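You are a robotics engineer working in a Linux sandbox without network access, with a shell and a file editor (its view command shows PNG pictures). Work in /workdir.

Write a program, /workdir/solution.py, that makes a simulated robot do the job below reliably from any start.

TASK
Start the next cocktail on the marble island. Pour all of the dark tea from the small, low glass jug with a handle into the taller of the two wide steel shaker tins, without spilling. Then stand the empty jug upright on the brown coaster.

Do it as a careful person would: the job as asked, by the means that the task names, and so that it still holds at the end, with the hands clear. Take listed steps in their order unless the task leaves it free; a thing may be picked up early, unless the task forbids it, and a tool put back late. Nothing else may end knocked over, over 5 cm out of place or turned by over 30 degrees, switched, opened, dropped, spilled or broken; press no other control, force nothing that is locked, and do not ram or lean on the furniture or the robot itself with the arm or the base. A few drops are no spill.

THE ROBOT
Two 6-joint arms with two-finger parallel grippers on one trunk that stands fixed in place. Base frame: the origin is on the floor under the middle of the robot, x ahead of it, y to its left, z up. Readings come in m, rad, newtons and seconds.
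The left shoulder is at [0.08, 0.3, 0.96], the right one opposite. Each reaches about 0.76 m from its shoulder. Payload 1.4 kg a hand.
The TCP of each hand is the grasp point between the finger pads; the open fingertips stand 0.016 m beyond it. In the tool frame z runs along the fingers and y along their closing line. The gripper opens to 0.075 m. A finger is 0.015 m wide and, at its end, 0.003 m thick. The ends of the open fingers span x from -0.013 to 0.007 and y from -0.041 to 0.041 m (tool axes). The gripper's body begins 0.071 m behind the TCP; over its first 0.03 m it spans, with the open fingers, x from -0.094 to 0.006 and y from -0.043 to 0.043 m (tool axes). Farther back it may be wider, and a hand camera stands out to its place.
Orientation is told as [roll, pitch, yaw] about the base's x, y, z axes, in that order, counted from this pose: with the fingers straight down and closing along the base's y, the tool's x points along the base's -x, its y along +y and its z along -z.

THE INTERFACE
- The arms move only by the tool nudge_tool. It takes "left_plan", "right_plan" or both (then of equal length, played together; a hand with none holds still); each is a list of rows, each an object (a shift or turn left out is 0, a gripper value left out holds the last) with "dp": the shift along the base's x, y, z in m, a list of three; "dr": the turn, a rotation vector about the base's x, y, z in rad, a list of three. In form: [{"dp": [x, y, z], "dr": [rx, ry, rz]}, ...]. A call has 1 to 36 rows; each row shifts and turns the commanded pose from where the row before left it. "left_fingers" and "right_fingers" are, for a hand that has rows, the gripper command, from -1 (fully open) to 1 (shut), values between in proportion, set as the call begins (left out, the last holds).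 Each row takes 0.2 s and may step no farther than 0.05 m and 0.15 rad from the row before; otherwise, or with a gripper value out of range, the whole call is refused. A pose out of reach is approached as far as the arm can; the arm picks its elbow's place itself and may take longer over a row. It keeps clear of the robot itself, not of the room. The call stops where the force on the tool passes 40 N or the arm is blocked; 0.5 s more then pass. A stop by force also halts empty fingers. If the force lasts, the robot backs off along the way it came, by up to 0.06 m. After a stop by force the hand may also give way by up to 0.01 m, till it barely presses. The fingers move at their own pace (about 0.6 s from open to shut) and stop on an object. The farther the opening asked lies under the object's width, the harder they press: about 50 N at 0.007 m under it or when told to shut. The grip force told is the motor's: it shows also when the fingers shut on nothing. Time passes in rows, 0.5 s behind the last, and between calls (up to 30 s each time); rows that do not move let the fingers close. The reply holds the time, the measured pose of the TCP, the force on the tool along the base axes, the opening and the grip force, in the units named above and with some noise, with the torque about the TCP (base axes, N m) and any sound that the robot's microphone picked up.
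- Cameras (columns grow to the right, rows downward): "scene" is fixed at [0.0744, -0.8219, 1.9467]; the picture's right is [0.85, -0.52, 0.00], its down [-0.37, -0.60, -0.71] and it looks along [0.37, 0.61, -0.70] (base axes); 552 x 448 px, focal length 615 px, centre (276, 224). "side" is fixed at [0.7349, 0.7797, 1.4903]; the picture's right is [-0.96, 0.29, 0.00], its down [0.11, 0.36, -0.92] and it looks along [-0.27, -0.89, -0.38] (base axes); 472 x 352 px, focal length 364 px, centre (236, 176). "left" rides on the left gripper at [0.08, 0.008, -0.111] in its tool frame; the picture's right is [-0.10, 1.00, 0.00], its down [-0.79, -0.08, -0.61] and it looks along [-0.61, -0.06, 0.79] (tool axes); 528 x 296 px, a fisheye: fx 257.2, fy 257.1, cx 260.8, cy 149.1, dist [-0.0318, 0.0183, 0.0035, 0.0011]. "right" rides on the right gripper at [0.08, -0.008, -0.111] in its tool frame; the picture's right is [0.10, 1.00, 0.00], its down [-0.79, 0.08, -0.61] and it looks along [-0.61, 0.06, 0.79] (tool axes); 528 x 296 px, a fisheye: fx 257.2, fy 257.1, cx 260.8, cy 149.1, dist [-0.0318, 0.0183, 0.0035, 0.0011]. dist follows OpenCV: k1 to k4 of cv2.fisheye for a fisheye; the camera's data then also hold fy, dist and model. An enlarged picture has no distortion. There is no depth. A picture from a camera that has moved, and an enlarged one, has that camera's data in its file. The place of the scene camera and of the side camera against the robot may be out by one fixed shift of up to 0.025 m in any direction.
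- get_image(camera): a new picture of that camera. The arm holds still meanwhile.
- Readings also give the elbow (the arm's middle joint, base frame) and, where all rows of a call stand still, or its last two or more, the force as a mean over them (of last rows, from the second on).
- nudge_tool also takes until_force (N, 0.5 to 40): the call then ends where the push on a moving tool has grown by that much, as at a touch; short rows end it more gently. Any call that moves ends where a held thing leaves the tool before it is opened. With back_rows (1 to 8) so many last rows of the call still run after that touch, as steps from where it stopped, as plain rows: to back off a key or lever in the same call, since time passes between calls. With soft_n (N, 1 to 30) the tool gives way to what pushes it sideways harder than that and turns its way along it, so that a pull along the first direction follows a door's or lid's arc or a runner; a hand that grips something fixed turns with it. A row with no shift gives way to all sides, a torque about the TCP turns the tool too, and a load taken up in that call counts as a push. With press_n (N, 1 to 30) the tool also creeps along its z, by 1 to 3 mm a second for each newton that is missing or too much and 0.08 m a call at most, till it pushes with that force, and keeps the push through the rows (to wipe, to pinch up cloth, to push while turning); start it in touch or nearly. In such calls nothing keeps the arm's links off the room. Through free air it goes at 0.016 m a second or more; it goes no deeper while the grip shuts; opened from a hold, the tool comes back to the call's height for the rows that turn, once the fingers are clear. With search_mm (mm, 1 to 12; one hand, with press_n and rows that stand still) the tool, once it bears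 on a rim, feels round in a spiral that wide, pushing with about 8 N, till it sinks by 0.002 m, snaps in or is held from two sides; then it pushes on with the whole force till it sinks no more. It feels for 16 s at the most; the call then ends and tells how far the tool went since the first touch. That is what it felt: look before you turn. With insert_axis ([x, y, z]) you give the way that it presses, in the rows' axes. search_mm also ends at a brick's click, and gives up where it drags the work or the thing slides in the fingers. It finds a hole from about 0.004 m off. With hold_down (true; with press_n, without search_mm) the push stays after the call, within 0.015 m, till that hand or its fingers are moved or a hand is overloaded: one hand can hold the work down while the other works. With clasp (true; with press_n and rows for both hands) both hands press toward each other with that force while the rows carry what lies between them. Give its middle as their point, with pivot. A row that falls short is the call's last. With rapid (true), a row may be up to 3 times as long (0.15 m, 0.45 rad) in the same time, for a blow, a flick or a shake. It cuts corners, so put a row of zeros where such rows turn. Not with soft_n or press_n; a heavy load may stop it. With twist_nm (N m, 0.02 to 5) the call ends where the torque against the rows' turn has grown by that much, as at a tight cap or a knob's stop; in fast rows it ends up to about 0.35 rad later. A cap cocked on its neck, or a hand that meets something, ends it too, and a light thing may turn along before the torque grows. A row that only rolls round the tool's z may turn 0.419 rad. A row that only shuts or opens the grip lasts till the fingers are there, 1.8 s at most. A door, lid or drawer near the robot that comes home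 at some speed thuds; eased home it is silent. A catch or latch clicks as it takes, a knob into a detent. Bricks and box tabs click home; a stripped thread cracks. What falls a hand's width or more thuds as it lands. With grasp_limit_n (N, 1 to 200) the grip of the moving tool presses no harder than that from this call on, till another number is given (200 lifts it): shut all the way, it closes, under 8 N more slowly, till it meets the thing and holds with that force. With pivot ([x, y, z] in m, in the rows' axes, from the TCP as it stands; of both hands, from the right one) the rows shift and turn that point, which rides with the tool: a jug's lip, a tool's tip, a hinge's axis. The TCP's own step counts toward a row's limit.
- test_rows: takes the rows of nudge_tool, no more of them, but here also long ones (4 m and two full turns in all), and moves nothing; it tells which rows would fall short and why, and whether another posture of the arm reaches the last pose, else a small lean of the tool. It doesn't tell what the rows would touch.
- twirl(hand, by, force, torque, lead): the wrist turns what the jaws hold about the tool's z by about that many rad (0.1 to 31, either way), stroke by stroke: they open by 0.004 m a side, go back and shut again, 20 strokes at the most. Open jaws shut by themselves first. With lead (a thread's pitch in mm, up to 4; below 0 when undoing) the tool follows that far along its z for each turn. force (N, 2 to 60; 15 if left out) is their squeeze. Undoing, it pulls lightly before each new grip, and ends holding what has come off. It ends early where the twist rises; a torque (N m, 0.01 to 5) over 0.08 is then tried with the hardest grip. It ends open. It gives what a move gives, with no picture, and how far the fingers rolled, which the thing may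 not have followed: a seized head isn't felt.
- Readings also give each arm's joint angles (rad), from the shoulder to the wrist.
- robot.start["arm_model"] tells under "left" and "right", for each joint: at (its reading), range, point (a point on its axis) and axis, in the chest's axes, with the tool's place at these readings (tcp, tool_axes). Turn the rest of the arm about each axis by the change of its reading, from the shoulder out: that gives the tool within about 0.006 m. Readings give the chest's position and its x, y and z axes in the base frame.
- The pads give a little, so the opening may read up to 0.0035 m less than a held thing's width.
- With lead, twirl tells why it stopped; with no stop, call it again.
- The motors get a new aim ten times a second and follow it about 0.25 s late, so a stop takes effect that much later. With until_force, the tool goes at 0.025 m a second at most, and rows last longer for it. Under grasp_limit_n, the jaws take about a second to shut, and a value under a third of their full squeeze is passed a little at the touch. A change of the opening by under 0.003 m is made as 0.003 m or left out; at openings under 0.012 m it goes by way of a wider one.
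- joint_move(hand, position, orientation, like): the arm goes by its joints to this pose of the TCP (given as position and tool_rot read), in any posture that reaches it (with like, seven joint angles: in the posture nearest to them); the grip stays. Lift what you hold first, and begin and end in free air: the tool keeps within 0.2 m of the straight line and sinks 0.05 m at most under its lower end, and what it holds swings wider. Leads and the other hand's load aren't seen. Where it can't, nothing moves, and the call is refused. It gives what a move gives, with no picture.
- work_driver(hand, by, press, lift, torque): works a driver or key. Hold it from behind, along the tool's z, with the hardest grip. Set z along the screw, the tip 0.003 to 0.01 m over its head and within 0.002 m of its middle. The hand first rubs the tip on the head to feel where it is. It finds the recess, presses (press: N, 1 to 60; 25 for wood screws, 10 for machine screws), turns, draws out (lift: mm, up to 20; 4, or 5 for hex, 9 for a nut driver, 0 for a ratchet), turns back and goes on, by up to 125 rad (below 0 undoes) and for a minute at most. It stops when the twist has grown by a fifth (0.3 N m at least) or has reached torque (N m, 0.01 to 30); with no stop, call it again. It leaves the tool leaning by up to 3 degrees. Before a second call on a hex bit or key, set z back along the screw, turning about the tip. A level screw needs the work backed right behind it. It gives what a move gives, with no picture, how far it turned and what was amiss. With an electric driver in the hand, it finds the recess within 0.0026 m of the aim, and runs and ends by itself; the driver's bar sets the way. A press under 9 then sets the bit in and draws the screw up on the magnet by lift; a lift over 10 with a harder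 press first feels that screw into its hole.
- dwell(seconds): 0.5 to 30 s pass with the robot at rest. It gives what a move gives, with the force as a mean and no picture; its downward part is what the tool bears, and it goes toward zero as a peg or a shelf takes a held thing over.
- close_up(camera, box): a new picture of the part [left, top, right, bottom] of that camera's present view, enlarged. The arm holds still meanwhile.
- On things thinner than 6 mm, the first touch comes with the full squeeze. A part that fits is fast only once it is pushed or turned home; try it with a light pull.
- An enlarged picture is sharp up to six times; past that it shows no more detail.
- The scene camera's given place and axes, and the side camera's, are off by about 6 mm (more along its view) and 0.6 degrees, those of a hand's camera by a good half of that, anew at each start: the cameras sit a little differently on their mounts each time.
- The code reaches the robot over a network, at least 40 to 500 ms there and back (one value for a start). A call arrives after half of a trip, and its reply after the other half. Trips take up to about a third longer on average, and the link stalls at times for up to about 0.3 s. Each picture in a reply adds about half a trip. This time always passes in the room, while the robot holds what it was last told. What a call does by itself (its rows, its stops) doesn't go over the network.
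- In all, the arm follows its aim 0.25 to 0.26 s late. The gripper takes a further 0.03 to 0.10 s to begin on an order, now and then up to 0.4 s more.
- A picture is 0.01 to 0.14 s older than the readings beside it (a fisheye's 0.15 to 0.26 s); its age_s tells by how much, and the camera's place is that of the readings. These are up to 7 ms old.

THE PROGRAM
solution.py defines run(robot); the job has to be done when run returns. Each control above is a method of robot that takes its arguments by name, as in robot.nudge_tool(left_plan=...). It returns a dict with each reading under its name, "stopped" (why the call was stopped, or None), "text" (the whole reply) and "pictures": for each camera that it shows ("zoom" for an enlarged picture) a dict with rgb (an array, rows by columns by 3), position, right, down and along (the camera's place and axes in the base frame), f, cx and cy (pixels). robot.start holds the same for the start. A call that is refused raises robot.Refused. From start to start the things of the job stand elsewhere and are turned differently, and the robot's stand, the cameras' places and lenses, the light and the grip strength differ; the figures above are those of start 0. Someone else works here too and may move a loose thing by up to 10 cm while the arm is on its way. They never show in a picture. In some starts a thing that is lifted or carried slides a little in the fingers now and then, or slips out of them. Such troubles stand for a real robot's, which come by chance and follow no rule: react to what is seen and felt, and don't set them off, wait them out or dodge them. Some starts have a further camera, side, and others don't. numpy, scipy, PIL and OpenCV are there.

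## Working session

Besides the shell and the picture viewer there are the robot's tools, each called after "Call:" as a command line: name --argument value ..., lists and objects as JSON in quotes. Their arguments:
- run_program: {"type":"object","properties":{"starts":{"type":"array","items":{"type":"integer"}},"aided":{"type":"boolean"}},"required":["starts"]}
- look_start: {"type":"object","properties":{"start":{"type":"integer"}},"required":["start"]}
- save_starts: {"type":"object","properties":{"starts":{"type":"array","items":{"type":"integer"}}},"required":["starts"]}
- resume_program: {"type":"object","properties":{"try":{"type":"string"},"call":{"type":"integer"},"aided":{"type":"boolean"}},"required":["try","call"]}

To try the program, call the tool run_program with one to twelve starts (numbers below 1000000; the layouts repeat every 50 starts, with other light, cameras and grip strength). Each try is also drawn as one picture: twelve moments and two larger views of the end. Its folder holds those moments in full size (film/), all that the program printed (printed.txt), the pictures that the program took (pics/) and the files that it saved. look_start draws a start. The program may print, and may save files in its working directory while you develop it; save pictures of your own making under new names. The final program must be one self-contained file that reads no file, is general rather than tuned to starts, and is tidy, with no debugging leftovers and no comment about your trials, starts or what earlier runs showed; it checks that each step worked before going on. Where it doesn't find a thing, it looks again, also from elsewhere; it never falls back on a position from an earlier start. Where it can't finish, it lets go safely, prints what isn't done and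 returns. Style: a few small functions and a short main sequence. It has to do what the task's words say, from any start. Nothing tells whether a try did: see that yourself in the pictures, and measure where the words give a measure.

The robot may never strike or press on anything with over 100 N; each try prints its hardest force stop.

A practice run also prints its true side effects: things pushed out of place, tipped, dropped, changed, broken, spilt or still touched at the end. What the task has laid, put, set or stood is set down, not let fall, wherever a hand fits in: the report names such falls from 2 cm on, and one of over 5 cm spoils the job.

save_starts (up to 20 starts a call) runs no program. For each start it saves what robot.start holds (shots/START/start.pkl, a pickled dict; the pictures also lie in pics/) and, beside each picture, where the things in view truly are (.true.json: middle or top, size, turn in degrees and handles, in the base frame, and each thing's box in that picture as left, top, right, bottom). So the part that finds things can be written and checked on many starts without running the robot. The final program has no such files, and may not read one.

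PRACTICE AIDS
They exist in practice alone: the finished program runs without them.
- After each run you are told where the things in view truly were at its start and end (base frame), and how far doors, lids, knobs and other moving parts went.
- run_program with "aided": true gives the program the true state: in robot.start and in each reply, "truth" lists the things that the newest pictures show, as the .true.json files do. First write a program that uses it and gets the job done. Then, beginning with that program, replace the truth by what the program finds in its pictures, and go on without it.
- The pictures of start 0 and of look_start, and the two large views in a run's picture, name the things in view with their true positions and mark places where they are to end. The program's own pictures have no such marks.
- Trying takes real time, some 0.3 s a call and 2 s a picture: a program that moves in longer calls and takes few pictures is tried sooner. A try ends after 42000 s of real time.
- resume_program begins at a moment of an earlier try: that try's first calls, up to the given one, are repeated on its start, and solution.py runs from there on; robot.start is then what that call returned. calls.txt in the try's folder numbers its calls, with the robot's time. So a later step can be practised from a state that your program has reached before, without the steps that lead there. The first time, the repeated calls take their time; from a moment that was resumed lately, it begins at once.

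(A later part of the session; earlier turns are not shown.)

```bash
cd /workdir; cat src/a_geom.py
```

```text
"""Pour the tea from the glass jug into the tall shaker tin, then stand the jug on the coaster.

The jug is wider than the gripper opens, so it is held by its handle and tipped sideways. If the
handle does not face the pouring hand, the jug is first turned on the counter. Poses are 4x4
matrices in the base frame; a thing's origin is the middle of its foot, and the jug's x axis points
from the handle to the spout.
"""
from contextlib import suppress
from itertools import product
from typing import Callable, NamedTuple

import cv2
import numpy as np
from scipy.spatial.transform import Rotation

UP = np.array([0.0, 0.0, 1.0])
COUNTER_Z = 0.915
JUG_RIM, JUG_WALL, JUG_HEIGHT = 0.046, 0.041, 0.066
TIN_RIM, TIN_HEIGHT = 0.0465, 0.175
COASTER_RADIUS, COASTER_HEIGHT = 0.05, 0.006
SHOULDERS = {"left": np.array([0.06, 0.3, 0.96]), "right": np.array([0.06, -0.3, 0.96])}
CLEARANCE = 0.015
OPENING = 0.034


class Trouble(Exception):
    """A step did not work."""


# ---------------------------------------------------------------- poses

def frame(position=(0, 0, 0), rotvec=(0, 0, 0)):
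    """Pose (or stack of poses) from a position and a rotation vector."""
    position, rotvec = np.broadcast_arrays(np.asarray(position, float), np.asarray(rotvec, float))
    stack = position.shape[:-1]
    pose = np.zeros(stack + (4, 4))
    pose[..., :3, :3] = Rotation.from_rotvec(rotvec.reshape(-1, 3).copy()).as_matrix().reshape(stack + (3, 3))
    pose[..., :3, 3], pose[..., 3, 3] = position, 1
    return pose


def level(angle):
    """Horizontal unit vector(s) at this angle from the x axis."""
    return np.stack([np.cos(angle), np.sin(angle), np.zeros_like(angle, float)], -1)


def upright(position, yaw=0.0):
    return frame(position, np.multiply.outer(yaw, UP))


def tool(position, heading, tilt):
    """Hand pose with the fingers raised by tilt from straight down, towards the heading."""
    return upright(position, heading) @ frame(rotvec=(0, np.pi - tilt, 0))


def shifted(pose, by):
    return frame(by) @ pose


def apply(pose, points):
    return points @ pose[..., :3, :3].swapaxes(-1, -2) + pose[..., None, :3, 3]


def place_of(pose):
    return pose[..., :3, 3]


def angle_of(vector):
    return np.arctan2(vector[..., 1], vector[..., 0])


def yaw_of(pose):
    return angle_of(pose[..., :3, 0])


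def wrap(angle):
    return (angle + np.pi) % (2 * np.pi) - np.pi


def apart(a, b):
    """Horizontal distance between two poses."""
    return np.linalg.norm((place_of(a) - place_of(b))[..., :2], axis=-1)


def bearing(hand, pose):
    """Direction in which the pose lies from this hand's shoulder."""
    return angle_of(place_of(pose) - hand.shoulder)


def stood_up(pose, point):
    """The pose made upright, with this point of it left in place."""
    turned = upright((0, 0, 0), yaw_of(pose))
    return shifted(turned, (apply(pose, point) - apply(turned, point))[0])


def drawn_back(pose, by, up=0.0):
    """The hand's pose moved back from where its fingers point, and up."""
    return shifted(pose, up * UP - by * level(angle_of(pose[..., :3, 2])))


def drawn_in(hand, pose, by, up=0.0):
    """The pose moved towards this hand's shoulder, and up."""
    return shifted(pose, up * UP - by * level(bearing(hand, pose)))


def step_between(a, b):
    """Shift and turn (base axes) that lead from pose a to pose b."""
    turn = b[..., :3, :3] @ a[..., :3, :3].swapaxes(-1, -2)
    return place_of(b) - place_of(a), Rotation.from_matrix(turn).as_rotvec()


def along(waypoints, at):
    """Poses on the straight legs through the waypoints, at these fractional indices."""
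    waypoints = np.asarray(waypoints)
    leg = np.minimum(np.asarray(at).astype(int), len(waypoints) - 2)
    shift, turn = step_between(waypoints[leg], waypoints[leg + 1])
    part = (at - leg)[:, None]
    poses = frame(rotvec=part * turn) @ waypoints[leg]
    poses[:, :3, 3] = place_of(waypoints[leg]) + part * shift
    return poses


# ---------------------------------------------------------------- reach and clearance

HAND_BALLS = np.array([
    [-0.003, 0, 0.0, 0.02], [-0.02, 0, -0.035, 0.035], [-0.02, 0, -0.075, 0.05], [-0.065, 0, -0.07, 0.05],
    [-0.044, 0, -0.125, 0.04], [-0.044, 0, -0.17, 0.05], [0.08, 0, -0.111, 0.018], [0.04, 0, -0.115, 0.012]])
JUG_POINTS = np.concatenate([radius * level(np.linspace(0, 2 * np.pi, 16, endpoint=False)) + height * UP
                             for radius, height in ((JUG_WALL, 0), (JUG_WALL, 0.03), (JUG_RIM, JUG_HEIGHT))])


def arm_slack(hand, poses):
    """Reach to spare in m (0.1 m for each rad to a joint's end), and balls round the forearm."""
    upper, fore, link = 0.264, 0.2522, 0.0737
    wrist = place_of(poses) - 0.044 * poses[..., :3, 0] - 0.167 * poses[..., :3, 2] - hand.shoulder
    out = level(angle_of(wrist))
    across = np.cross(UP, out)
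    fingers, camera_side = poses[..., :3, 2], poses[..., :3, 0]
    pitch = np.arctan2((fingers * out).sum(-1), fingers[..., 2]) % (2 * np.pi)
    sway = np.arcsin(np.clip((fingers * across).sum(-1), -1, 1))
    forward = (wrist * out).sum(-1) - 0.02 - link * np.sin(pitch)
    height = wrist[..., 2] - link * np.cos(pitch)
    span = np.hypot(forward, height)
    bend = np.arccos(np.clip((span ** 2 - upper ** 2 - fore ** 2) / (2 * upper * fore), -1, 1))
    lean = np.arctan2(forward, height) - np.arctan2(fore * np.sin(bend), upper + fore * np.cos(bend))
    unrolled = np.cos(pitch)[..., None] * out - np.sin(pitch)[..., None] * UP
    roll = np.arccos(np.clip((camera_side * unrolled).sum(-1), -1, 1))
    joints = np.minimum.reduce([1.536 - abs(pitch - lean - bend - 0.24), 1.536 - abs(sway), 2.059 - roll, 2.8 - bend])
    slope = np.sin(lean + bend)[..., None] * out + np.cos(lean + bend)[..., None] * UP
    end = hand.shoulder + (0.02 + forward[..., None]) * out + height[..., None] * UP
    forearm = np.stack([end - back * slope for back in (0.0, 0.07, 0.14)], -2)
    return np.minimum(upper + fore - span, 0.1 * joints), forearm


def gap_to(posts, points, radii=0.0):
    """Least distance from balls to upright cylinders (x, y, radius, top)."""
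    gap = np.full(points.shape[:-2], np.inf)
    for x, y, radius, top in posts:
        beside, above = np.hypot(points[..., 0] - x, points[..., 1] - y) - radius, points[..., 2] - top
        distance = np.hypot(np.maximum(beside, 0), np.maximum(above, 0)) + np.minimum(np.maximum(beside, above), 0)
        gap = np.minimum(gap, (distance - radii).min(-1))
    return gap


def margin(hand, poses, posts):
    """How safely the arm takes these poses, in m: below 0 it falls short or comes too near a post."""
    slack, forearm = arm_slack(hand, poses)
    gap = np.minimum(gap_to(posts, apply(poses, HAND_BALLS[:, :3]), HAND_BALLS[:, 3]), gap_to(posts, forearm, 0.04))
    return np.minimum(slack - 0.004, gap - CLEARANCE)


def path_risk(hand, waypoints, posts):
    """The least margin on a path, for the arm and the jug if it is held, and how long the path runs tight."""
    poses = along(waypoints, np.linspace(0, len(waypoints) - 1, 12 * len(waypoints)))
    margins = margin(hand, poses[2:], posts)
    if hand.grip is not None:
        margins = np.minimum(margins, gap_to(posts, apply(poses[2:] @ np.linalg.inv(hand.grip), JUG_POINTS)) - 0.008)
    lengths = np.linalg.norm(np.diff(place_of(poses[1:]), axis=0), axis=1)
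    return margins.min(), lengths @ (np.maximum(0.025 - margins, 0) + 0.003) ** 2


# ---------------------------------------------------------------- grips: the hand's pose in the jug's frame

GRIP_TILT = np.radians(52)
HANDLE_GRIP = tool((-0.059, 0, 0.029), 0.0, GRIP_TILT)
WALL_GRIPS = [upright((0, 0, 0), angle) @ frame((0.043, 0.005 * side, 0.061), (0, 0.12, 0))
              @ tool((0, 0, 0), side * np.pi / 2, np.radians(60))
              for angle in np.radians(np.r_[-135:-34:10, 35:136:10]) for side in (1, -1)]


def levelled(grip):
    """The grip as it is once the jug has swung back upright about the pinch."""
    return tool(place_of(grip), angle_of(grip[:3, 2]), GRIP_TILT)


def droop(grip):
    """How far the jug's foot hangs down for having swung about the pinch."""
    return -apply(levelled(grip) @ np.linalg.inv(grip), JUG_POINTS)[:, 2].min()


def has_slid(grip):
    """Whether the handle no longer lies well between the fingers."""
    shift, turn = step_between(HANDLE_GRIP, grip)
    return np.linalg.norm(shift) > 0.012 or np.linalg.norm(turn) > 0.35


def way_in(hand, jugs, grip):
    """The hand's poses for taking the jug: looking at it, just clear of it, and gripping it."""
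    at = jugs @ grip
    far, near = ((0.05, 0.05), (0.03, 0.012)) if grip is HANDLE_GRIP else ((0.075, 0.045), (0.02, 0.035))
    return np.array([drawn_in(hand, drawn_back(at, *far), 0.025), drawn_back(at, *near), at])


def hold_margin(hand, jugs, grip, posts):
    return margin(hand, way_in(hand, jugs, grip), posts).min(0)


# ---------------------------------------------------------------- plans

TURNS = np.radians(np.arange(0, 360, 7.5))
POUR_TILTS = np.radians(np.arange(0, 121, 10.0))
LIP_HEIGHTS = np.array([0.095, 0.093, 0.087, 0.078, 0.068, 0.057, 0.046, 0.035, 0.026, 0.021, 0.02, 0.02, 0.02])
LIP_LEADS = np.array([0.0, 0.005, 0.009, 0.011, 0.011, 0.01, 0.008, 0.004, 0.0, 0.0, 0.0, 0.0, 0.0])


def pour_poses(hand, tin, headings, swings, short):
    """Jug poses that tip it to its right with the lip over the tin's middle.

    The heading and the lip's place on the rim (its swing towards the spout) each run from a first
    to a last value; short draws the lip towards the arm till the tea begins to flow. At first the
    lip leads the middle, so that drops which run down the jug's side fall into the tin too.
    """
    part = np.linspace(0, 1, len(POUR_TILTS))
    heading = headings[0] + part * (headings[1] - headings[0])
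    lip_angle = swings[0] + part * (swings[1] - swings[0]) - np.pi / 2
    outward = level(heading + lip_angle)
    pulled = np.interp(POUR_TILTS, np.radians([0, 20, 40]), [0.045 + short, short, 0])
    lip = (place_of(tin) + np.outer(TIN_HEIGHT + LIP_HEIGHTS, UP) + LIP_LEADS[:, None] * outward
           - np.outer(pulled, level(bearing(hand, tin))))
    tipped = frame(lip, POUR_TILTS[:, None] * np.cross(UP, outward))
    return tipped @ upright((0, 0, 0), heading) @ frame(-JUG_RIM * level(lip_angle) - JUG_HEIGHT * UP)


def plan_pour(hand, tin, posts):
    """The jug's poses for the pour that leaves the arm most to spare, and their margin."""
    headings = bearing(hand, tin) + np.radians([-45, -30, -20, -10, 0, 15])
    options = list(product(product(headings, headings), product(np.radians([-50, -35, -20]), np.radians([-20, -10, 0])),
                           (0.0, 0.015, 0.03)))
    jugs = np.array([pour_poses(hand, tin, *option) for option in options])
    margins = margin(hand, jugs @ hand.grip, posts).min(-1)
    strain = np.array([0.2 * short + 0.003 * abs(h[1] - h[0]) - 0.002 * s[0] for h, s, short in options])
    best = np.argmax(np.minimum(margins, 0.015) - strain)
    return jugs[best], margins[best]


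def beside(hand, tin):
    """The jug's pose a little above the tin and to its left, from where the hand sees the tin's mouth."""
    radial = bearing(hand, tin)
    place = place_of(tin) + (TIN_HEIGHT + 0.04) * UP - 0.07 * level(radial) + 0.09 * level(radial + np.pi / 2)
    return upright(place, radial)


def overhead(hand, pose):
    """The jug's pose over this place, higher than the tin and within the arm's reach."""
    reach = min(np.linalg.norm((place_of(pose) - hand.shoulder)[:2]), 0.56)
    place = hand.shoulder + reach * level(bearing(hand, pose))
    return upright([*place[:2], COUNTER_Z + TIN_HEIGHT + 0.035], bearing(hand, pose))


def free_poses(jug, tin, coaster):
    """The jug's own pose, and others near it in the strip between tin and coaster."""
    x, y, z = place_of(jug)
    nearest = min(x, place_of(coaster)[0] + 0.03)
    spots = upright([(u, y + v, z) for u in np.linspace(nearest, x, 3) for v in np.arange(-0.09, 0.091, 0.03)])
    free = (apart(spots, tin) > 0.15) & (apart(spots, coaster) > 0.115)
    between = (place_of(spots)[:, 1] > place_of(tin)[1]) & (place_of(spots)[:, 1] < place_of(coaster)[1])
    places = [place_of(jug), *place_of(spots[free & between])]
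    return upright(np.repeat(places, len(TURNS), 0), np.tile(yaw_of(jug) + TURNS, len(places)))


def plan_move(jugs, hands, taker, posts, holder=None):
    """The next step on the safest way from the first of these poses to the taker holding the handle.

    Gives a hand (the holder, if one has the handle now), its grip, and the pose to move the jug
    to, which is None if the taker can take it as it stands.
    """
    holds = list(product(hands, [HANDLE_GRIP] + WALL_GRIPS))
    row = {hand: k for k, (hand, grip) in enumerate(holds) if grip is HANDLE_GRIP}
    risk = np.array([np.exp(np.minimum(-hold_margin(hand, jugs, grip, posts) / 0.008, 20)) + 0.05 * (grip is not HANDLE_GRIP)
                     for hand, grip in holds])
    to_come = risk[row[taker]]
    for _ in range(4):
        roughly = sum(np.roll(to_come.reshape(-1, len(TURNS)), by, 1) for by in range(-2, 3)).ravel() / 5
        to_come = np.minimum(to_come, (0.15 + risk + (risk + roughly).min(1, keepdims=True)).min(0))
    onward = risk + roughly + 0.3 * apart(jugs, jugs[0]) + 0.005 * abs(wrap(yaw_of(jugs) - yaw_of(jugs[0])))
    total = 0.15 + risk[:, 0] + onward.min(1)
    if holder is None and risk[row[taker], 0] <= total.min():
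        return taker, HANDLE_GRIP, None
    best = np.argmin(total) if holder is None else row[holder]
    return *holds[best], jugs[np.argmin(onward[best])]


def plan_landing(hand, coaster, posts):
    """The jug's pose on the coaster that this arm reaches best, and its margin."""
    radial = bearing(hand, coaster)
    turn, short = np.array(list(product(np.radians(np.arange(-40, 41, 5.0)), (-0.002, 0.003)))).T
    jugs = upright(place_of(coaster) + COASTER_HEIGHT * UP - np.outer(short, level(radial)), radial + turn)
    margins = hold_margin(hand, jugs, HANDLE_GRIP, posts)
    best = np.argmax(np.minimum(margins, 0.02) - 0.5 * short - 0.002 * abs(turn))
    return jugs[best], margins[best]
```

```bash
cd /workdir; cat src/d_hand.py src/e_job.py
```

```text
# ---------------------------------------------------------------- moving

class Hand:
    """One arm: its last readings, and smooth moves through waypoints."""

    def __init__(self, robot, name):
        self.robot, self.name = robot, name
        self.offset = np.zeros(3)   # added to the readings, as the hand's camera has shown them to be out
        self.grip = None            # the hand's pose in the frame of the jug that it holds
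        self.read(robot.start)
        self.first_pose = self.aim = self.pose

    @property
    def shoulder(self):
        return SHOULDERS[self.name] + self.offset

    @property
    def rest(self):
        return tool(self.shoulder + (0.19, 0, 0.06), 0.0, np.radians(25))

    @property
    def lookout(self):
        inward = -np.sign(self.shoulder[1]) * np.radians(25)
        return tool(self.shoulder + 0.37 * level(inward) + 0.155 * UP, inward, np.radians(40))

    def relocate(self, by):
        self.offset, self.pose, self.aim = self.offset + by, shifted(self.pose, by), shifted(self.aim, by)

    def read(self, reply):
        turn = Rotation.from_euler("xyz", reply[f"{self.name}_tool_rot"]).as_rotvec()
        self.pose = frame(reply[f"{self.name}_position"] + self.offset, turn) @ tool((0, 0, 0), 0.0, 0.0)
        self.gap = reply[f"{self.name}_finger_gap"]
        if self.grip is not None and self.gap < 0.002:
            self.grip, self.aim = None, self.pose
            raise Trouble("the jug slipped out of the fingers")

    def wait(self, seconds=0.5):
        self.read(self.robot.dwell(seconds=seconds))

    def send(self, rows, **options):
        reply = self.robot.nudge_tool(**{f"{self.name}_plan": rows}, **options)
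        self.read(reply)
        if reply["stopped"] or "out of reach" in reply["text"]:
            self.aim = self.pose
            return False
        return True

    def move(self, *waypoints, speed=0.15, turn_speed=0.6, correct=1.0):
        """Ease through the waypoints; correct is how much of the arm's present lag is made up."""
        waypoints = np.array([along([self.aim, self.pose], np.array([correct]))[0], *waypoints])
        shift, turn = (np.linalg.norm(step, axis=1) for step in step_between(waypoints[:-1], waypoints[1:]))
        clock = np.cumsum([0, *np.maximum(shift / speed, turn / turn_speed) + 1e-6])
        pieces = int(np.ceil(clock[-1] / 5.8))
        count = int(np.ceil(1.1 * clock[-1] / pieces / 0.2)) + 2
        pace = np.minimum(np.minimum(np.arange(count), np.arange(count)[::-1]) + 1, 3.0)
        part = np.cumsum([0, *pace]) / pace.sum()
        for piece in range(pieces):
            poses = along(waypoints, np.interp((piece + part) / pieces * clock[-1], clock, np.arange(len(clock))))
            self.aim = poses[-1]
            if not self.send([{"dp": dp.tolist(), "dr": dr.tolist()} for dp, dr in zip(*step_between(poses[:-1], poses[1:]))]):
                return False
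        return True

    def miss(self, goal):
        return np.linalg.norm(place_of(goal) - place_of(self.pose))

    def settle(self, goal, tolerance=0.003):
        """Move to the goal, and again while the soft joints leave the hand beside it."""
        self.move(goal, speed=0.05)
        for _ in range(2):
            if self.miss(goal) > tolerance:
                self.move(goal, speed=0.05, correct=0.7)

    def open_to(self, gap, force=200):
        self.send([{}] * 5, grasp_limit_n=force, **{f"{self.name}_fingers": 1 - 2 * gap / 0.075})

    def travel(self, goal, posts):
        """Go to the goal by the one of a few routes that keeps best clear of the posts."""
        routes = [[goal]] + [[drawn_in(self, self.pose, first), drawn_in(self, goal, last), goal]
                             for first, last in product((0, 0.05, 0.1, 0.17), repeat=2)]
        least, tightness = np.array([path_risk(self, [self.pose, *route], posts) for route in routes]).T
        best = np.argmin(tightness)
        if least[best] < -CLEARANCE:
            raise Trouble(f"the {self.name} arm has no clear way")
        self.move(*routes[best], speed=0.15 if self.grip is None else 0.09)
        if self.miss(goal) > 0.04:
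            raise Trouble(f"the {self.name} arm did not get where it was sent")

    def sink(self, depth):
        """Aim lower by this much; returns how far the hand really went."""
        height = self.pose[2, 3]
        self.move(shifted(self.aim, -depth * UP), speed=0.03, correct=0)
        return height - self.pose[2, 3]

    def touch_down(self):
        """Lower the held jug till the hand no longer follows, let it swing level, and ease the push."""
        self.sink(0.015)
        if not any(self.sink(0.009) < 0.003 for _ in range(9)):
            raise Trouble("the jug met nothing to stand on")
        if droop(self.grip) > 0.008:
            self.open_to(0, force=3)
            self.sink(droop(self.grip) - 0.005)
        self.move(self.pose, correct=0.4)


# ---------------------------------------------------------------- the job

MOUTH = TIN_HEIGHT * UP


class Job:
    """The steps of the job; each checks its work and raises Trouble if it has to be tried again."""

    def __init__(self, robot):
        self.hands = self.left, self.right = Hand(robot, "left"), Hand(robot, "right")
        self.sight = Sight(robot, self.hands)
        self.origin = None      # where the jug was last picked up

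    def withdraw(self):
        for hand in self.hands:
            if hand.miss(hand.rest) > 0.04:
                hand.travel(hand.rest, self.sight.posts(TIN))

    def survey(self):
        """Find the things with the fixed cameras, or else with the hands', and align the hands."""
        sight = self.sight
        self.withdraw()
        missing = [kind for kind in (TIN, JUG, COASTER) if not sight.search(kind, sight.fixed)]
        for hand in self.hands:
            if missing or not hand.offset.any():
                hand.open_to(OPENING)
                hand.move(hand.lookout)
                hand.wait()
                if not hand.offset.any():
                    sight.align(hand)
                missing = [kind for kind in missing if not sight.search(kind, [hand.name])]
                self.withdraw()
        for kind in missing:
            if kind not in sight.at:
                raise Trouble(f"the {kind.name} was not found")

    def approach(self, hand, kind, viewpoint, point):
        """Bring the hand to its viewpoint of the thing, following the thing if it has been moved."""
        sight = self.sight
        for _ in range(4):
            hand.travel(viewpoint(sight.at[kind]), sight.posts(TIN, *[JUG] * (hand.grip is None)))
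            if sight.confirm(hand, kind, point) and hand.miss(viewpoint(sight.at[kind])) < 0.04:
                return
        if hand.grip is None:
            hand.relocate(-hand.offset)
        raise Trouble(f"the {hand.name} hand lost sight of the {kind.name}")

    def grasp(self, hand, grip):
        """Close in on the jug by sight and shut the fingers on it gently."""
        sight = self.sight
        self.approach(hand, JUG, lambda jug: way_in(hand, jug, grip)[0], place_of(grip))
        sight.search(TIN, sight.fixed)
        if hold_margin(hand, sight.at[JUG], grip, sight.posts(TIN)) < -0.005:
            raise Trouble("the jug stands badly for this grip")
        hand.settle(way_in(hand, sight.at[JUG], grip)[1], 0.006)
        if not sight.track(hand, JUG, 1.5 * FINE, place_of(grip)):
            raise Trouble("the jug is no longer in front of the fingers")
        self.origin = sight.at[JUG]
        hand.settle(self.origin @ grip)
        if hand.miss(self.origin @ grip) > 0.012:
            raise Trouble("the fingers did not get to the jug")
        hand.open_to(0, force=4)
        if hand.gap < 0.002:
            raise Trouble("the fingers shut on nothing")

    def slide(self, hand, grip, place):
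        """Pinch the jug's wall and slide it on the counter, so that it stays level."""
        self.grasp(hand, grip)
        hand.open_to(0, force=20)
        pinch = np.linalg.inv(self.origin) @ shifted(hand.pose, -0.006 * UP)
        hand.move(*along([self.origin, place], np.linspace(0, 1, 12)) @ pinch, speed=0.04, turn_speed=0.3, correct=0)
        self.sight.at[JUG] = stood_up(hand.pose @ np.linalg.inv(pinch), place_of(pinch))
        self.release(hand)

    def pick_up(self, hand):
        """Grip the jug's handle and lift it a little."""
        self.grasp(hand, HANDLE_GRIP)
        hand.open_to(0)
        hand.grip = np.linalg.inv(self.origin) @ hand.pose
        hand.move(drawn_in(hand, hand.pose, 0.03, 0.06), speed=0.05)
        hand.wait()
        self.sight.check_grip(hand)
        if has_slid(hand.grip):
            self.release(hand)
            raise Trouble("the jug slid in the fingers as it was lifted")

    def carry_over(self, hand, place):
        hand.travel(overhead(hand, place) @ hand.grip, self.sight.posts(TIN))

    def put(self, hand, place):
        """Set the held jug down there and draw the open hand away."""
        if hand.pose[2, 3] > COUNTER_Z + TIN_HEIGHT:
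            self.carry_over(hand, place)
        goal = shifted(place @ levelled(hand.grip), droop(hand.grip) * UP)
        hand.travel(drawn_in(hand, goal, 0.018, 0.035), self.sight.posts(TIN))
        hand.settle(shifted(goal, 0.015 * UP), 0.004)
        self.release(hand)

    def release(self, hand):
        if hand.grip is not None:
            hand.touch_down()
            self.sight.at[JUG] = stood_up(hand.pose @ np.linalg.inv(levelled(hand.grip)), place_of(hand.grip))
        hand.grip = None
        hand.open_to(0, force=3)
        hand.open_to(OPENING)
        hand.move(drawn_back(hand.pose, 0.015, 0.04), drawn_back(hand.pose, 0.08, 0.055), speed=0.06)

    def next_move(self, jug, taker, holder=None):
        jugs = free_poses(jug, self.sight.at[TIN], self.sight.at[COASTER])
        return plan_move(jugs, self.hands, taker, self.sight.posts(TIN), holder)

    def get_hold(self, taker):
        """Take the jug by its handle with this hand, turning it on the counter first where needed."""
        for _ in range(6):
            self.survey()
            hand, grip, goal = self.next_move(self.sight.at[JUG], taker)
            if grip is not HANDLE_GRIP:
                self.slide(hand, grip, goal)
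                continue
            self.pick_up(hand)
            if goal is None:
                return
            self.put(hand, goal)
        raise Trouble("the jug's handle could not be brought within reach")

    def tip(self, hand):
        """Tip the jug over the tin in stages, with a look at both before each, and bring it upright again."""
        sight, tin = self.sight, self.sight.at[TIN]
        jugs, spare = plan_pour(hand, tin, sight.posts(TIN))
        if spare < -0.012:
            raise Trouble("the tin is out of reach for pouring")
        hand.move(*jugs[:3] @ hand.grip, speed=0.06, turn_speed=0.3)
        sight.search(TIN, sight.fixed)
        if apart(sight.at[TIN], tin) < 0.015:
            sight.at[TIN] = tin
            if sight.track(hand, TIN, 1.5 * FINE, MOUTH):
                for stage in (jugs[2:4], jugs[4:8], jugs[8:10], jugs[10:]):
                    sight.check_grip(hand)
                    hand.move(*stage @ hand.grip, speed=0.04, turn_speed=0.22, correct=0.7)
                    sight.track(hand, TIN, 1.5 * FINE, MOUTH)
                hand.wait(2)
                hand.move(*jugs[11:1:-1] @ hand.grip, turn_speed=0.5, correct=0)
        hand.move(jugs[0] @ hand.grip, turn_speed=0.5)

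    def pour(self):
        """Empty the jug into the tall tin."""
        hand, sight = self.right, self.sight
        self.get_hold(hand)
        self.carry_over(hand, self.origin)
        for _ in range(4):
            self.approach(hand, TIN, lambda tin: beside(hand, tin) @ hand.grip, MOUTH)
            sight.check_grip(hand)
            if has_slid(hand.grip):
                raise Trouble("the jug has slid in the fingers")
            self.tip(hand)
            hand.travel(beside(hand, sight.at[TIN]) @ hand.grip, sight.posts(TIN))
            hand.wait()
            jug = sight.check_grip(hand)
            if not shows_tea(sight.picture, jug):
                return
        raise Trouble("there is still tea in the jug")

    def landing(self, hand):
        """The jug's pose on the coaster for this hand."""
        place, spare = plan_landing(hand, self.sight.at[COASTER], self.sight.posts(TIN))
        if spare < -0.004:
            raise Trouble(f"the {hand.name} hand does not reach the coaster")
        return place

    def land(self):
        """Stand the jug on the coaster, by way of the left hand if the right one does not reach it well."""
        hand, sight = self.right, self.sight
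        if hand.grip is not None:
            sight.search(COASTER, sight.fixed)
            if plan_landing(hand, sight.at[COASTER], sight.posts(TIN))[1] < 0.012:
                self.put(hand, self.next_move(self.origin, self.left, holder=hand)[2])
        if hand.grip is not None:
            self.carry_over(hand, sight.at[COASTER])
        else:
            hand = self.left
            self.survey()
            if apart(sight.at[JUG], sight.at[COASTER]) < 0.015:
                return
            self.get_hold(hand)
        self.approach(hand, COASTER, lambda _: drawn_back(self.landing(hand) @ levelled(hand.grip), 0.07, 0.055 + droop(hand.grip)),
                      COASTER_HEIGHT * UP)
        sight.check_grip(hand)
        self.put(hand, self.landing(hand))
        hand.wait()
        jug, coaster = (sight.measure(hand.name, kind, sight.at[kind], NEAR) for kind in (JUG, COASTER))
        if jug is None or apart(jug, sight.at[COASTER] if coaster is None else coaster) > 0.02:
            raise Trouble("the jug is not seen on the middle of the coaster")
        self.withdraw()

    def let_go(self):
        """Set down what is held, and draw the hands clear."""
        for hand in self.hands:
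            with suppress(Trouble):
                if hand.grip is not None:
                    self.put(hand, self.origin)
            if hand.grip is not None or (hand.pose[2, 3] < COUNTER_Z + 0.14 and hand.pose[0, 3] > 0.42):
                self.release(hand)
        self.withdraw()


def run(robot):
    job = Job(robot)
    steps = {"pouring the tea into the tall tin": job.pour, "standing the jug on the coaster": job.land}
    for _ in range(10):
        try:
            for name, step in list(steps.items()):
                step()
                del steps[name]
            return
        except (Trouble, robot.Refused) as trouble:
            print(f"Trouble while {name}: {trouble}.")
            with suppress(Trouble, robot.Refused):
                job.let_go()
    print("Not done:", " and ".join(steps))
```

```bash
cd /workdir; cat src/b_fit.py src/c_find.py
```

```text
# ---------------------------------------------------------------- fitting outlines to pictures

def project(picture, points):
    """Columns and rows at which points appear."""
    relative = (points - picture["position"]) @ np.array([picture["right"], picture["down"], picture["along"]]).T
    x, y, z = np.moveaxis(relative, -1, 0)
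    if "dist" in picture:
        radius = np.hypot(x, y) + 1e-9
        angle = np.arctan2(radius, z)
        scale = angle * np.polyval([*picture["dist"][::-1], 1], angle ** 2) / radius
    else:
        scale = 1 / np.maximum(z, 1e-3)
    return (picture["cx"] - 0.5 + picture["f"] * x * scale,
            picture["cy"] - 0.5 + picture.get("fy", picture["f"]) * y * scale)


def pixels_per_metre(picture, point):
    return picture["f"] / np.linalg.norm(point - picture["position"])


def sample(image, columns, rows):
    return cv2.remap(image, columns.astype(np.float32), rows.astype(np.float32), cv2.INTER_LINEAR)


def blurred(image, sigma):
    return cv2.GaussianBlur(image, (0, 0), sigma)


def edge_field(rgb):
    """Direction of sharp edges and thin lines as a doubled-angle vector, however faint, and their strength."""
    image = blurred(rgb.astype(np.float32), 0.6)
    image -= blurred(image, 1.7)
    dx, dy = cv2.Sobel(image, -1, 1, 0, scale=1 / 8), cv2.Sobel(image, -1, 0, 1, scale=1 / 8)
    xx, yy, xy = (dx * dx).sum(-1), (dy * dy).sum(-1), (dx * dy).sum(-1)
    energy = xx + yy
    grain = np.median(energy[::3, ::3]) + 0.1
    weight = 1 / (energy + 0.6 * blurred(energy, 2.0) + 1.5 * grain)
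    strength = -1.5 / (1 + np.sqrt(energy / grain) / 5)
    return np.dstack([(yy - xx) * weight, -2 * xy * weight, strength - strength.mean()])


def curve(points):
    """Points along a line, each with the line's direction."""
    direction = np.gradient(points, axis=0)
    return np.hstack([points, direction / np.linalg.norm(direction, axis=1, keepdims=True)])


def ring(radii, heights, angles):
    return curve(np.reshape(radii, (-1, 1)) * level(angles) + np.outer(heights, UP))


def flanks(radii, heights, eye, grow):
    """The two silhouette lines of a turned body with this profile."""
    z = np.linspace(heights[0], heights[-1], 24)
    radius = np.interp(z, heights, radii) + grow
    opening = np.arccos(np.clip((radius + np.gradient(radius, z) * (eye[2] - z)) / np.hypot(*eye[:2]), -1, 1))
    return np.vstack([ring(radius, z, angle_of(eye) + side * opening) for side in (1, -1)])


def glass_outline(eye, grow):
    """The jug's rim, flanks and rounded foot as seen from the eye, swollen by grow."""
    front = np.linspace(-1.5, 1.5, 48)
    under = np.arctan2(np.cos(front) * np.hypot(*eye[:2]) - 0.04, eye[2])
    corner = max(0.003 + grow, 0.0)
    return np.vstack([ring(0.0455 + grow, 0.0655, np.linspace(0, 2 * np.pi, 72)),
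                      ring(0.0374 + corner * np.cos(under), 0.003 - corner * np.sin(under), angle_of(eye) + front),
                      flanks((0.0406, 0.0412, 0.042, 0.0432, 0.0453), (0.005, 0.016, 0.04, 0.052, 0.061), eye, grow)])


def handle_outline(eye, grow):
    """The two sides of the handle's loop, and the spout."""
    sweep = np.linspace(-1.75, 1.9, 30)
    loop = curve(np.outer(np.cos(sweep), (-0.0182, 0, 0)) + np.outer(np.sin(sweep), (-0.0033, 0, 0.0204))
                 + (-0.0502, 0, 0.0344))
    across = np.cross(loop[:, 3:], eye - loop[:, :3])
    across = np.pad((0.0035 + grow) * across / np.linalg.norm(across, axis=1, keepdims=True), ((0, 0), (0, 3)))
    angles = np.linspace(-0.3, 0.3, 21)
    return np.vstack([loop + across, loop - across, ring(0.0546 + grow - 0.024 * abs(angles), 0.0653, angles)])


def tin_outline(eye, grow):
    angles = np.linspace(0, 2 * np.pi, 96)
    return np.vstack([ring(0.046 + grow, TIN_HEIGHT + 0.5 * grow * np.cos(angles), angle_of(-eye) + angles),
                      flanks((0.0384, 0.0435, 0.045, 0.0462), (0.06, 0.12, 0.14, 0.17), eye, grow)])


def coaster_outline(eye, grow):
    front = angle_of(eye) + np.linspace(-1.5, 1.5, 36)
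    return np.vstack([ring(COASTER_RADIUS + grow, -0.7 * grow, front),
                      ring(COASTER_RADIUS + grow, COASTER_HEIGHT + 0.7 * grow, front + np.pi)])


def lines_of(outlines, picture, pose, gap):
    """Points, directions and weights of a thing's outlines: edges belong on them, and not a gap outside."""
    eye = (picture["position"] - place_of(pose)) @ pose[:3, :3]
    return np.vstack([np.pad(outline(eye, grow), ((0, 0), (0, 1)), constant_values=weight)
                      for outline in outlines for grow, weight in ((-gap, 0.3), (0.0, 1.0), (gap, -0.9))])


def agreement(picture, field, lines, poses):
    """How well the lines at each pose lie on the picture's edges: about 0 by chance."""
    u, v = project(picture, apply(poses, lines[:, :3]))
    ends = project(picture, apply(poses[0], np.stack([lines[:, :3], lines[:, :3] + 0.001 * lines[:, 3:6]])))
    du, dv = np.diff(ends, axis=1)[:, 0]
    length = np.hypot(du, dv) + 1e-6
    wanted = np.stack([(du * du - dv * dv) / length, 2 * du * dv / length, length], 1)[:, :field.shape[2]] * lines[:, 6:]
    return sample(field, u, v).reshape(len(poses), -1) @ wanted.ravel() / (length.max() * (lines[:, 6] == 1).sum())


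def fit(picture, outlines, guess, spread, pivot):
    """The pose near the guess whose outlines fit the picture best, and their agreement.

    spread gives the expected errors along and about the thing's own axes, turns about the pivot.
    """
    def poses_at(offsets):
        steps = offsets * spread
        return guess @ frame(pivot + steps[:, :3], steps[:, 3:]) @ frame(np.negative(pivot))

    random = np.random.default_rng(0)
    directions = picture["edges"][..., :2].copy()
    scale = pixels_per_metre(picture, place_of(guess) + pivot[2] * UP)
    offsets = np.vstack([np.zeros(6), random.normal(size=(8000, 6))])
    for sigma in np.geomspace(np.clip(0.15 * max(spread[:3]) * scale, 1.5, 6.0), 1.0, 6):
        field = blurred(directions, sigma)
        lines = lines_of(outlines, picture, poses_at(offsets[:1])[0], max(0.002, 1.5 * sigma / scale))
        for _ in range(4):
            score = agreement(picture, field, lines, poses_at(offsets))
            order = np.argsort(0.004 * (offsets ** 2).sum(1) / sigma - score)[:80]
            best, quality = offsets[order], score[order[0]]
            parents, a, b = best[random.integers(len(best), size=(3, 600))]
            children = parents + random.uniform(0, 0.8, (600, 1)) * (a - b) + 0.01 * sigma * random.normal(size=(600, 6))
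            offsets = np.vstack([best, children])
    return poses_at(best[:1])[0], quality


def turned_to_fit(picture, jug):
    """The jug turned about its axis to where handle and spout show."""
    field = blurred(picture["edges"], 1.6)
    body = lines_of([glass_outline], picture, jug, 0.003)
    width = round(0.0018 * pixels_per_metre(picture, place_of(jug)))
    for u, v in zip(*project(picture, apply(jug, body[body[:, 6] > 0, :3]))):
        cv2.circle(field, (round(u), round(v)), width, (0, 0, 0), -1)
    poses = jug @ upright((0, 0, 0), np.radians(np.arange(0, 360, 3.0)))
    votes = [agreement(picture, field, lines_of([handle_outline], picture, pose, 0.003), pose[None])[0] for pose in poses]
    return poses[np.argmax(votes)]


def shows_tea(picture, jug):
    """Whether the bottom of the jug is clearly bluer than the rest of the picture."""
    rgb = picture["rgb"].astype(np.float32) + 8
    tint = np.log(rgb[..., 2] / rgb[..., 1])
    points = 0.03 * level(np.radians(np.r_[-130:-59:5, 60:131:5])) + 0.008 * UP
    return np.median(sample(tint, *project(picture, apply(jug[None], points)))) > np.median(tint) + 0.1


# ---------------------------------------------------------------- finding the things

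class Kind(NamedTuple):
    """What a thing looks like."""
    name: str
    outline: Callable
    middle: float       # height of the point that cameras aim at
    disc: tuple         # radius and height of its telling colour from above, and how much the disc's edge tells
    colour: Callable    # that colour's strength, from log red, green and blue against the marble
    sure: float         # agreement from which a fit counts in a search
    likely: float       # and where the thing is known to be


JUG = Kind("jug", glass_outline, 0.033, (0.039, 0.03, 1), lambda r, g, b: 2.5 * (b - r), 0.1, 0.095)
TIN = Kind("tall tin", tin_outline, TIN_HEIGHT, (TIN_RIM, TIN_HEIGHT, 3), lambda r, g, b: -0.6 * g - 0.15, 0.23, 0.11)
COASTER = Kind("coaster", coaster_outline, COASTER_HEIGHT, (COASTER_RADIUS, COASTER_HEIGHT, 3),
               lambda r, g, b: 2 * (r - b) - 0.3, 0.17, 0.15)

# Expected errors of a guess: along and about the thing's axes, in m and rad.
WIDE = np.array([0.05, 0.05, 0.02, 0.02, 0.02, 0.05])
FIXED = np.array([0.02, 0.02, 0.02, 0.005, 0.005, 0.05])
FAR = np.array([0.025, 0.025, 0.025, 0.04, 0.04, 0.05])
NEAR = np.array([0.013, 0.013, 0.013, 0.04, 0.04, 0.05])
FINE = np.array([0.005, 0.005, 0.005, 0.03, 0.03, 0.05])
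HELD = np.array([0.004, 0.003, 0.008, 0.03, 0.12, 0.04])


def likely_places(picture, kind):
    """Where on the counter the picture shows a disc of the thing's colour and size, best first."""
    step, (radius, height, edge_weight) = 0.002, kind.disc
    x, y = np.meshgrid(np.arange(0.33, 0.93, step), np.arange(-0.55, 0.55, step), indexing="ij")
    grid = np.dstack([x, y, np.full_like(x, COUNTER_Z)])
    view = sample(picture["rgb"].astype(np.float32), *project(picture, grid + height * UP))
    light = view.sum(-1)
    marble = np.median(view[light >= 0.6 * np.percentile(light, 90)], 0)
    cue = np.clip(kind.colour(*np.moveaxis(np.log((view + 8) / (marble + 8)), -1, 0)), 0, 1) * (light > 0)
    dv, du = np.mgrid[-34:35, -34:35]
    out, doubled = np.hypot(du, dv) * step / radius, 2 * np.arctan2(dv, du)
    disc, rim, around = (zone / zone.sum() for zone in (out < 0.9, abs(out - 1) < 0.03, (out > 1.1) & (out < 1.35)))
    edges = blurred(edge_field(view), 1.0)
    roundness = -cv2.filter2D(edges[..., 0], -1, np.cos(doubled) * rim) - cv2.filter2D(edges[..., 1], -1, np.sin(doubled) * rim)
    colour = cv2.filter2D(cue, -1, disc)
    score = colour - 0.3 * cv2.filter2D(cue, -1, around) + edge_weight * roundness
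    score -= 1.5 * np.maximum(np.hypot(x - 0.5, y) - 0.25, 0)
    peaks = (score == cv2.dilate(score, np.ones((31, 31)))) & (colour > 0.3) & (x > 0.4) & (x < 0.82) & (abs(y) < 0.47)
    return [upright(place) for place in grid[peaks][np.argsort(-score[peaks])[:4]]]


def on_counter(pose, camera, is_fixed):
    """The pose put on the counter by what the camera knows least: a fixed one the range, a hand's its pitch."""
    ray, drop = place_of(pose) - camera["position"], camera["position"][2] - COUNTER_Z
    scale = drop / -ray[2] if is_fixed else np.sqrt(max(ray @ ray - drop ** 2, 0) / (ray[:2] @ ray[:2]))
    return upright([*(camera["position"] + scale * ray)[:2], COUNTER_Z], yaw_of(pose))


class Sight:
    """Where the things stand. The fixed cameras set the frame; a hand's camera fits that hand into it."""

    def __init__(self, robot, hands):
        self.robot, self.hands = robot, {hand.name: hand for hand in hands}
        self.fixed = [camera for camera in ("scene", "side") if camera in robot.start["pictures"]]
        self.at = {}
        self.picture = None     # the newest enlarged picture

    def posts(self, *kinds):
        sizes = {TIN: (TIN_RIM, TIN_HEIGHT), JUG: (JUG_RIM, JUG_HEIGHT)}
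        return [(*self.at[kind][:2, 3], sizes[kind][0], self.at[kind][2, 3] + sizes[kind][1])
                for kind in kinds if kind in self.at]

    def placed(self, camera, picture):
        """The picture with a hand camera's place corrected as the hand's is."""
        offset = self.hands[camera].offset if camera in self.hands else 0
        return {**picture, "position": np.add(picture["position"], offset)}

    def enlarge(self, camera, pose, height, radius):
        """Take an enlarged picture of a ball this high over the pose; False if that is out of view."""
        view = self.robot.start["pictures"][camera]
        if camera in self.hands:
            pose = self.hands[camera].first_pose @ np.linalg.inv(self.hands[camera].pose) @ pose
        point = apply(pose, height * UP)[0]
        centre, size = np.array(project(view, point)), np.array(view["rgb"].shape[1::-1])
        if (centre < 0).any() or (centre > size).any():
            return False
        half = radius * pixels_per_metre(view, point)
        box = [int(edge) for edge in (*np.clip(centre - half, 0, size - 20), *np.clip(centre + half, 20, size))]
        self.picture = self.placed(camera, self.robot.close_up(camera=camera, box=box)["pictures"]["zoom"])
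        self.picture["edges"] = edge_field(self.picture["rgb"])
        return True

    def measure(self, camera, kind, guess, spread, is_search=False):
        """The thing's pose near the guess as this camera sees it, or None."""
        if not self.enlarge(camera, guess, kind.middle, 0.06 + 2 * spread[0]):
            return None
        if camera in self.fixed and kind is not TIN and TIN in self.at:
            mouth = place_of(self.at[TIN]) + ring(1.05 * TIN_RIM, TIN_HEIGHT, np.linspace(0, 6, 24))[:, :3]
            cv2.fillConvexPoly(self.picture["edges"], np.stack(project(self.picture, mouth), 1).astype(np.int32), (0, 0, 0))
        pose, quality = fit(self.picture, [kind.outline], guess, spread, kind.middle * UP)
        if kind is JUG:
            turned = turned_to_fit(self.picture, pose) if is_search else pose @ frame(rotvec=wrap(yaw_of(guess) - yaw_of(pose)) * UP)
            pose, quality = fit(self.picture, [glass_outline, handle_outline], turned, np.minimum(spread, FINE), kind.middle * UP)
        return pose if quality > (kind.sure if is_search else kind.likely) else None

    def search(self, kind, cameras):
        """Look for the thing on the whole counter, or near its last place, with one camera after the other."""
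        for camera in cameras:
            is_fixed = camera in self.fixed
            picture = self.placed(camera, self.robot.get_image(camera=camera)["pictures"][camera])
            guesses = [(pose, FIXED if is_fixed else FAR) for pose in likely_places(picture, kind)]
            if kind in self.at:
                guesses = [guess for guess in guesses if apart(guess[0], self.at[kind]) < 0.17]
                guesses += [(self.at[kind], WIDE)] * (kind is JUG)
            for guess, spread in guesses:
                pose = self.measure(camera, kind, guess, spread, is_search=True)
                if pose is not None and abs(pose[2, 3] - COUNTER_Z) < 0.05:
                    self.at[kind] = on_counter(pose, picture, True) if is_fixed else stood_up(pose, kind.middle * UP)
                    return True
        return False

    def align(self, hand):
        """Correct the hand's place roughly, by a thing that it sees from afar and a fixed camera sees too."""
        for kind in (JUG, COASTER):
            pose = self.measure(hand.name, kind, self.at[kind], FAR) if self.search(kind, self.fixed) else None
            if pose is not None:
                seen = 0.6 * place_of(pose) + 0.4 * place_of(on_counter(pose, self.picture, False))
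                return hand.relocate(place_of(self.at[kind]) - seen)

    def track(self, hand, kind, spread, point):
        """Whether the hand sees the thing about where it is known to be; if so, that point of it corrects the hand's place."""
        hand.wait()
        pose = self.measure(hand.name, kind, self.at[kind], spread)
        if pose is None or apart(stood_up(pose, point), self.at[kind]) > 2.3 * spread[0]:
            return False
        hand.relocate(place_of(self.at[kind]) - place_of(stood_up(pose, point)))
        self.at[kind] = upright(place_of(self.at[kind]), yaw_of(pose))
        return True

    def confirm(self, hand, kind, point):
        """Track the thing, looking for it anew if it is not in its place. Reflections can pass for the tin, so it always is."""
        if kind is TIN:
            self.search(TIN, self.fixed)
        return (self.track(hand, kind, NEAR, point)
                or self.search(kind, self.fixed + [hand.name]) and self.track(hand, kind, FAR, point))

    def check_grip(self, hand):
        """Measure how the jug now lies in the fingers of the resting hand, and return its pose."""
        jug = hand.pose @ np.linalg.inv(hand.grip)
        if self.enlarge(hand.name, jug, JUG.middle, 0.08):
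            pose, quality = fit(self.picture, [glass_outline, handle_outline], jug, HELD, place_of(hand.grip))
            if quality > JUG.likely:
                jug, hand.grip = pose, np.linalg.inv(pose) @ hand.pose
        return jug
```

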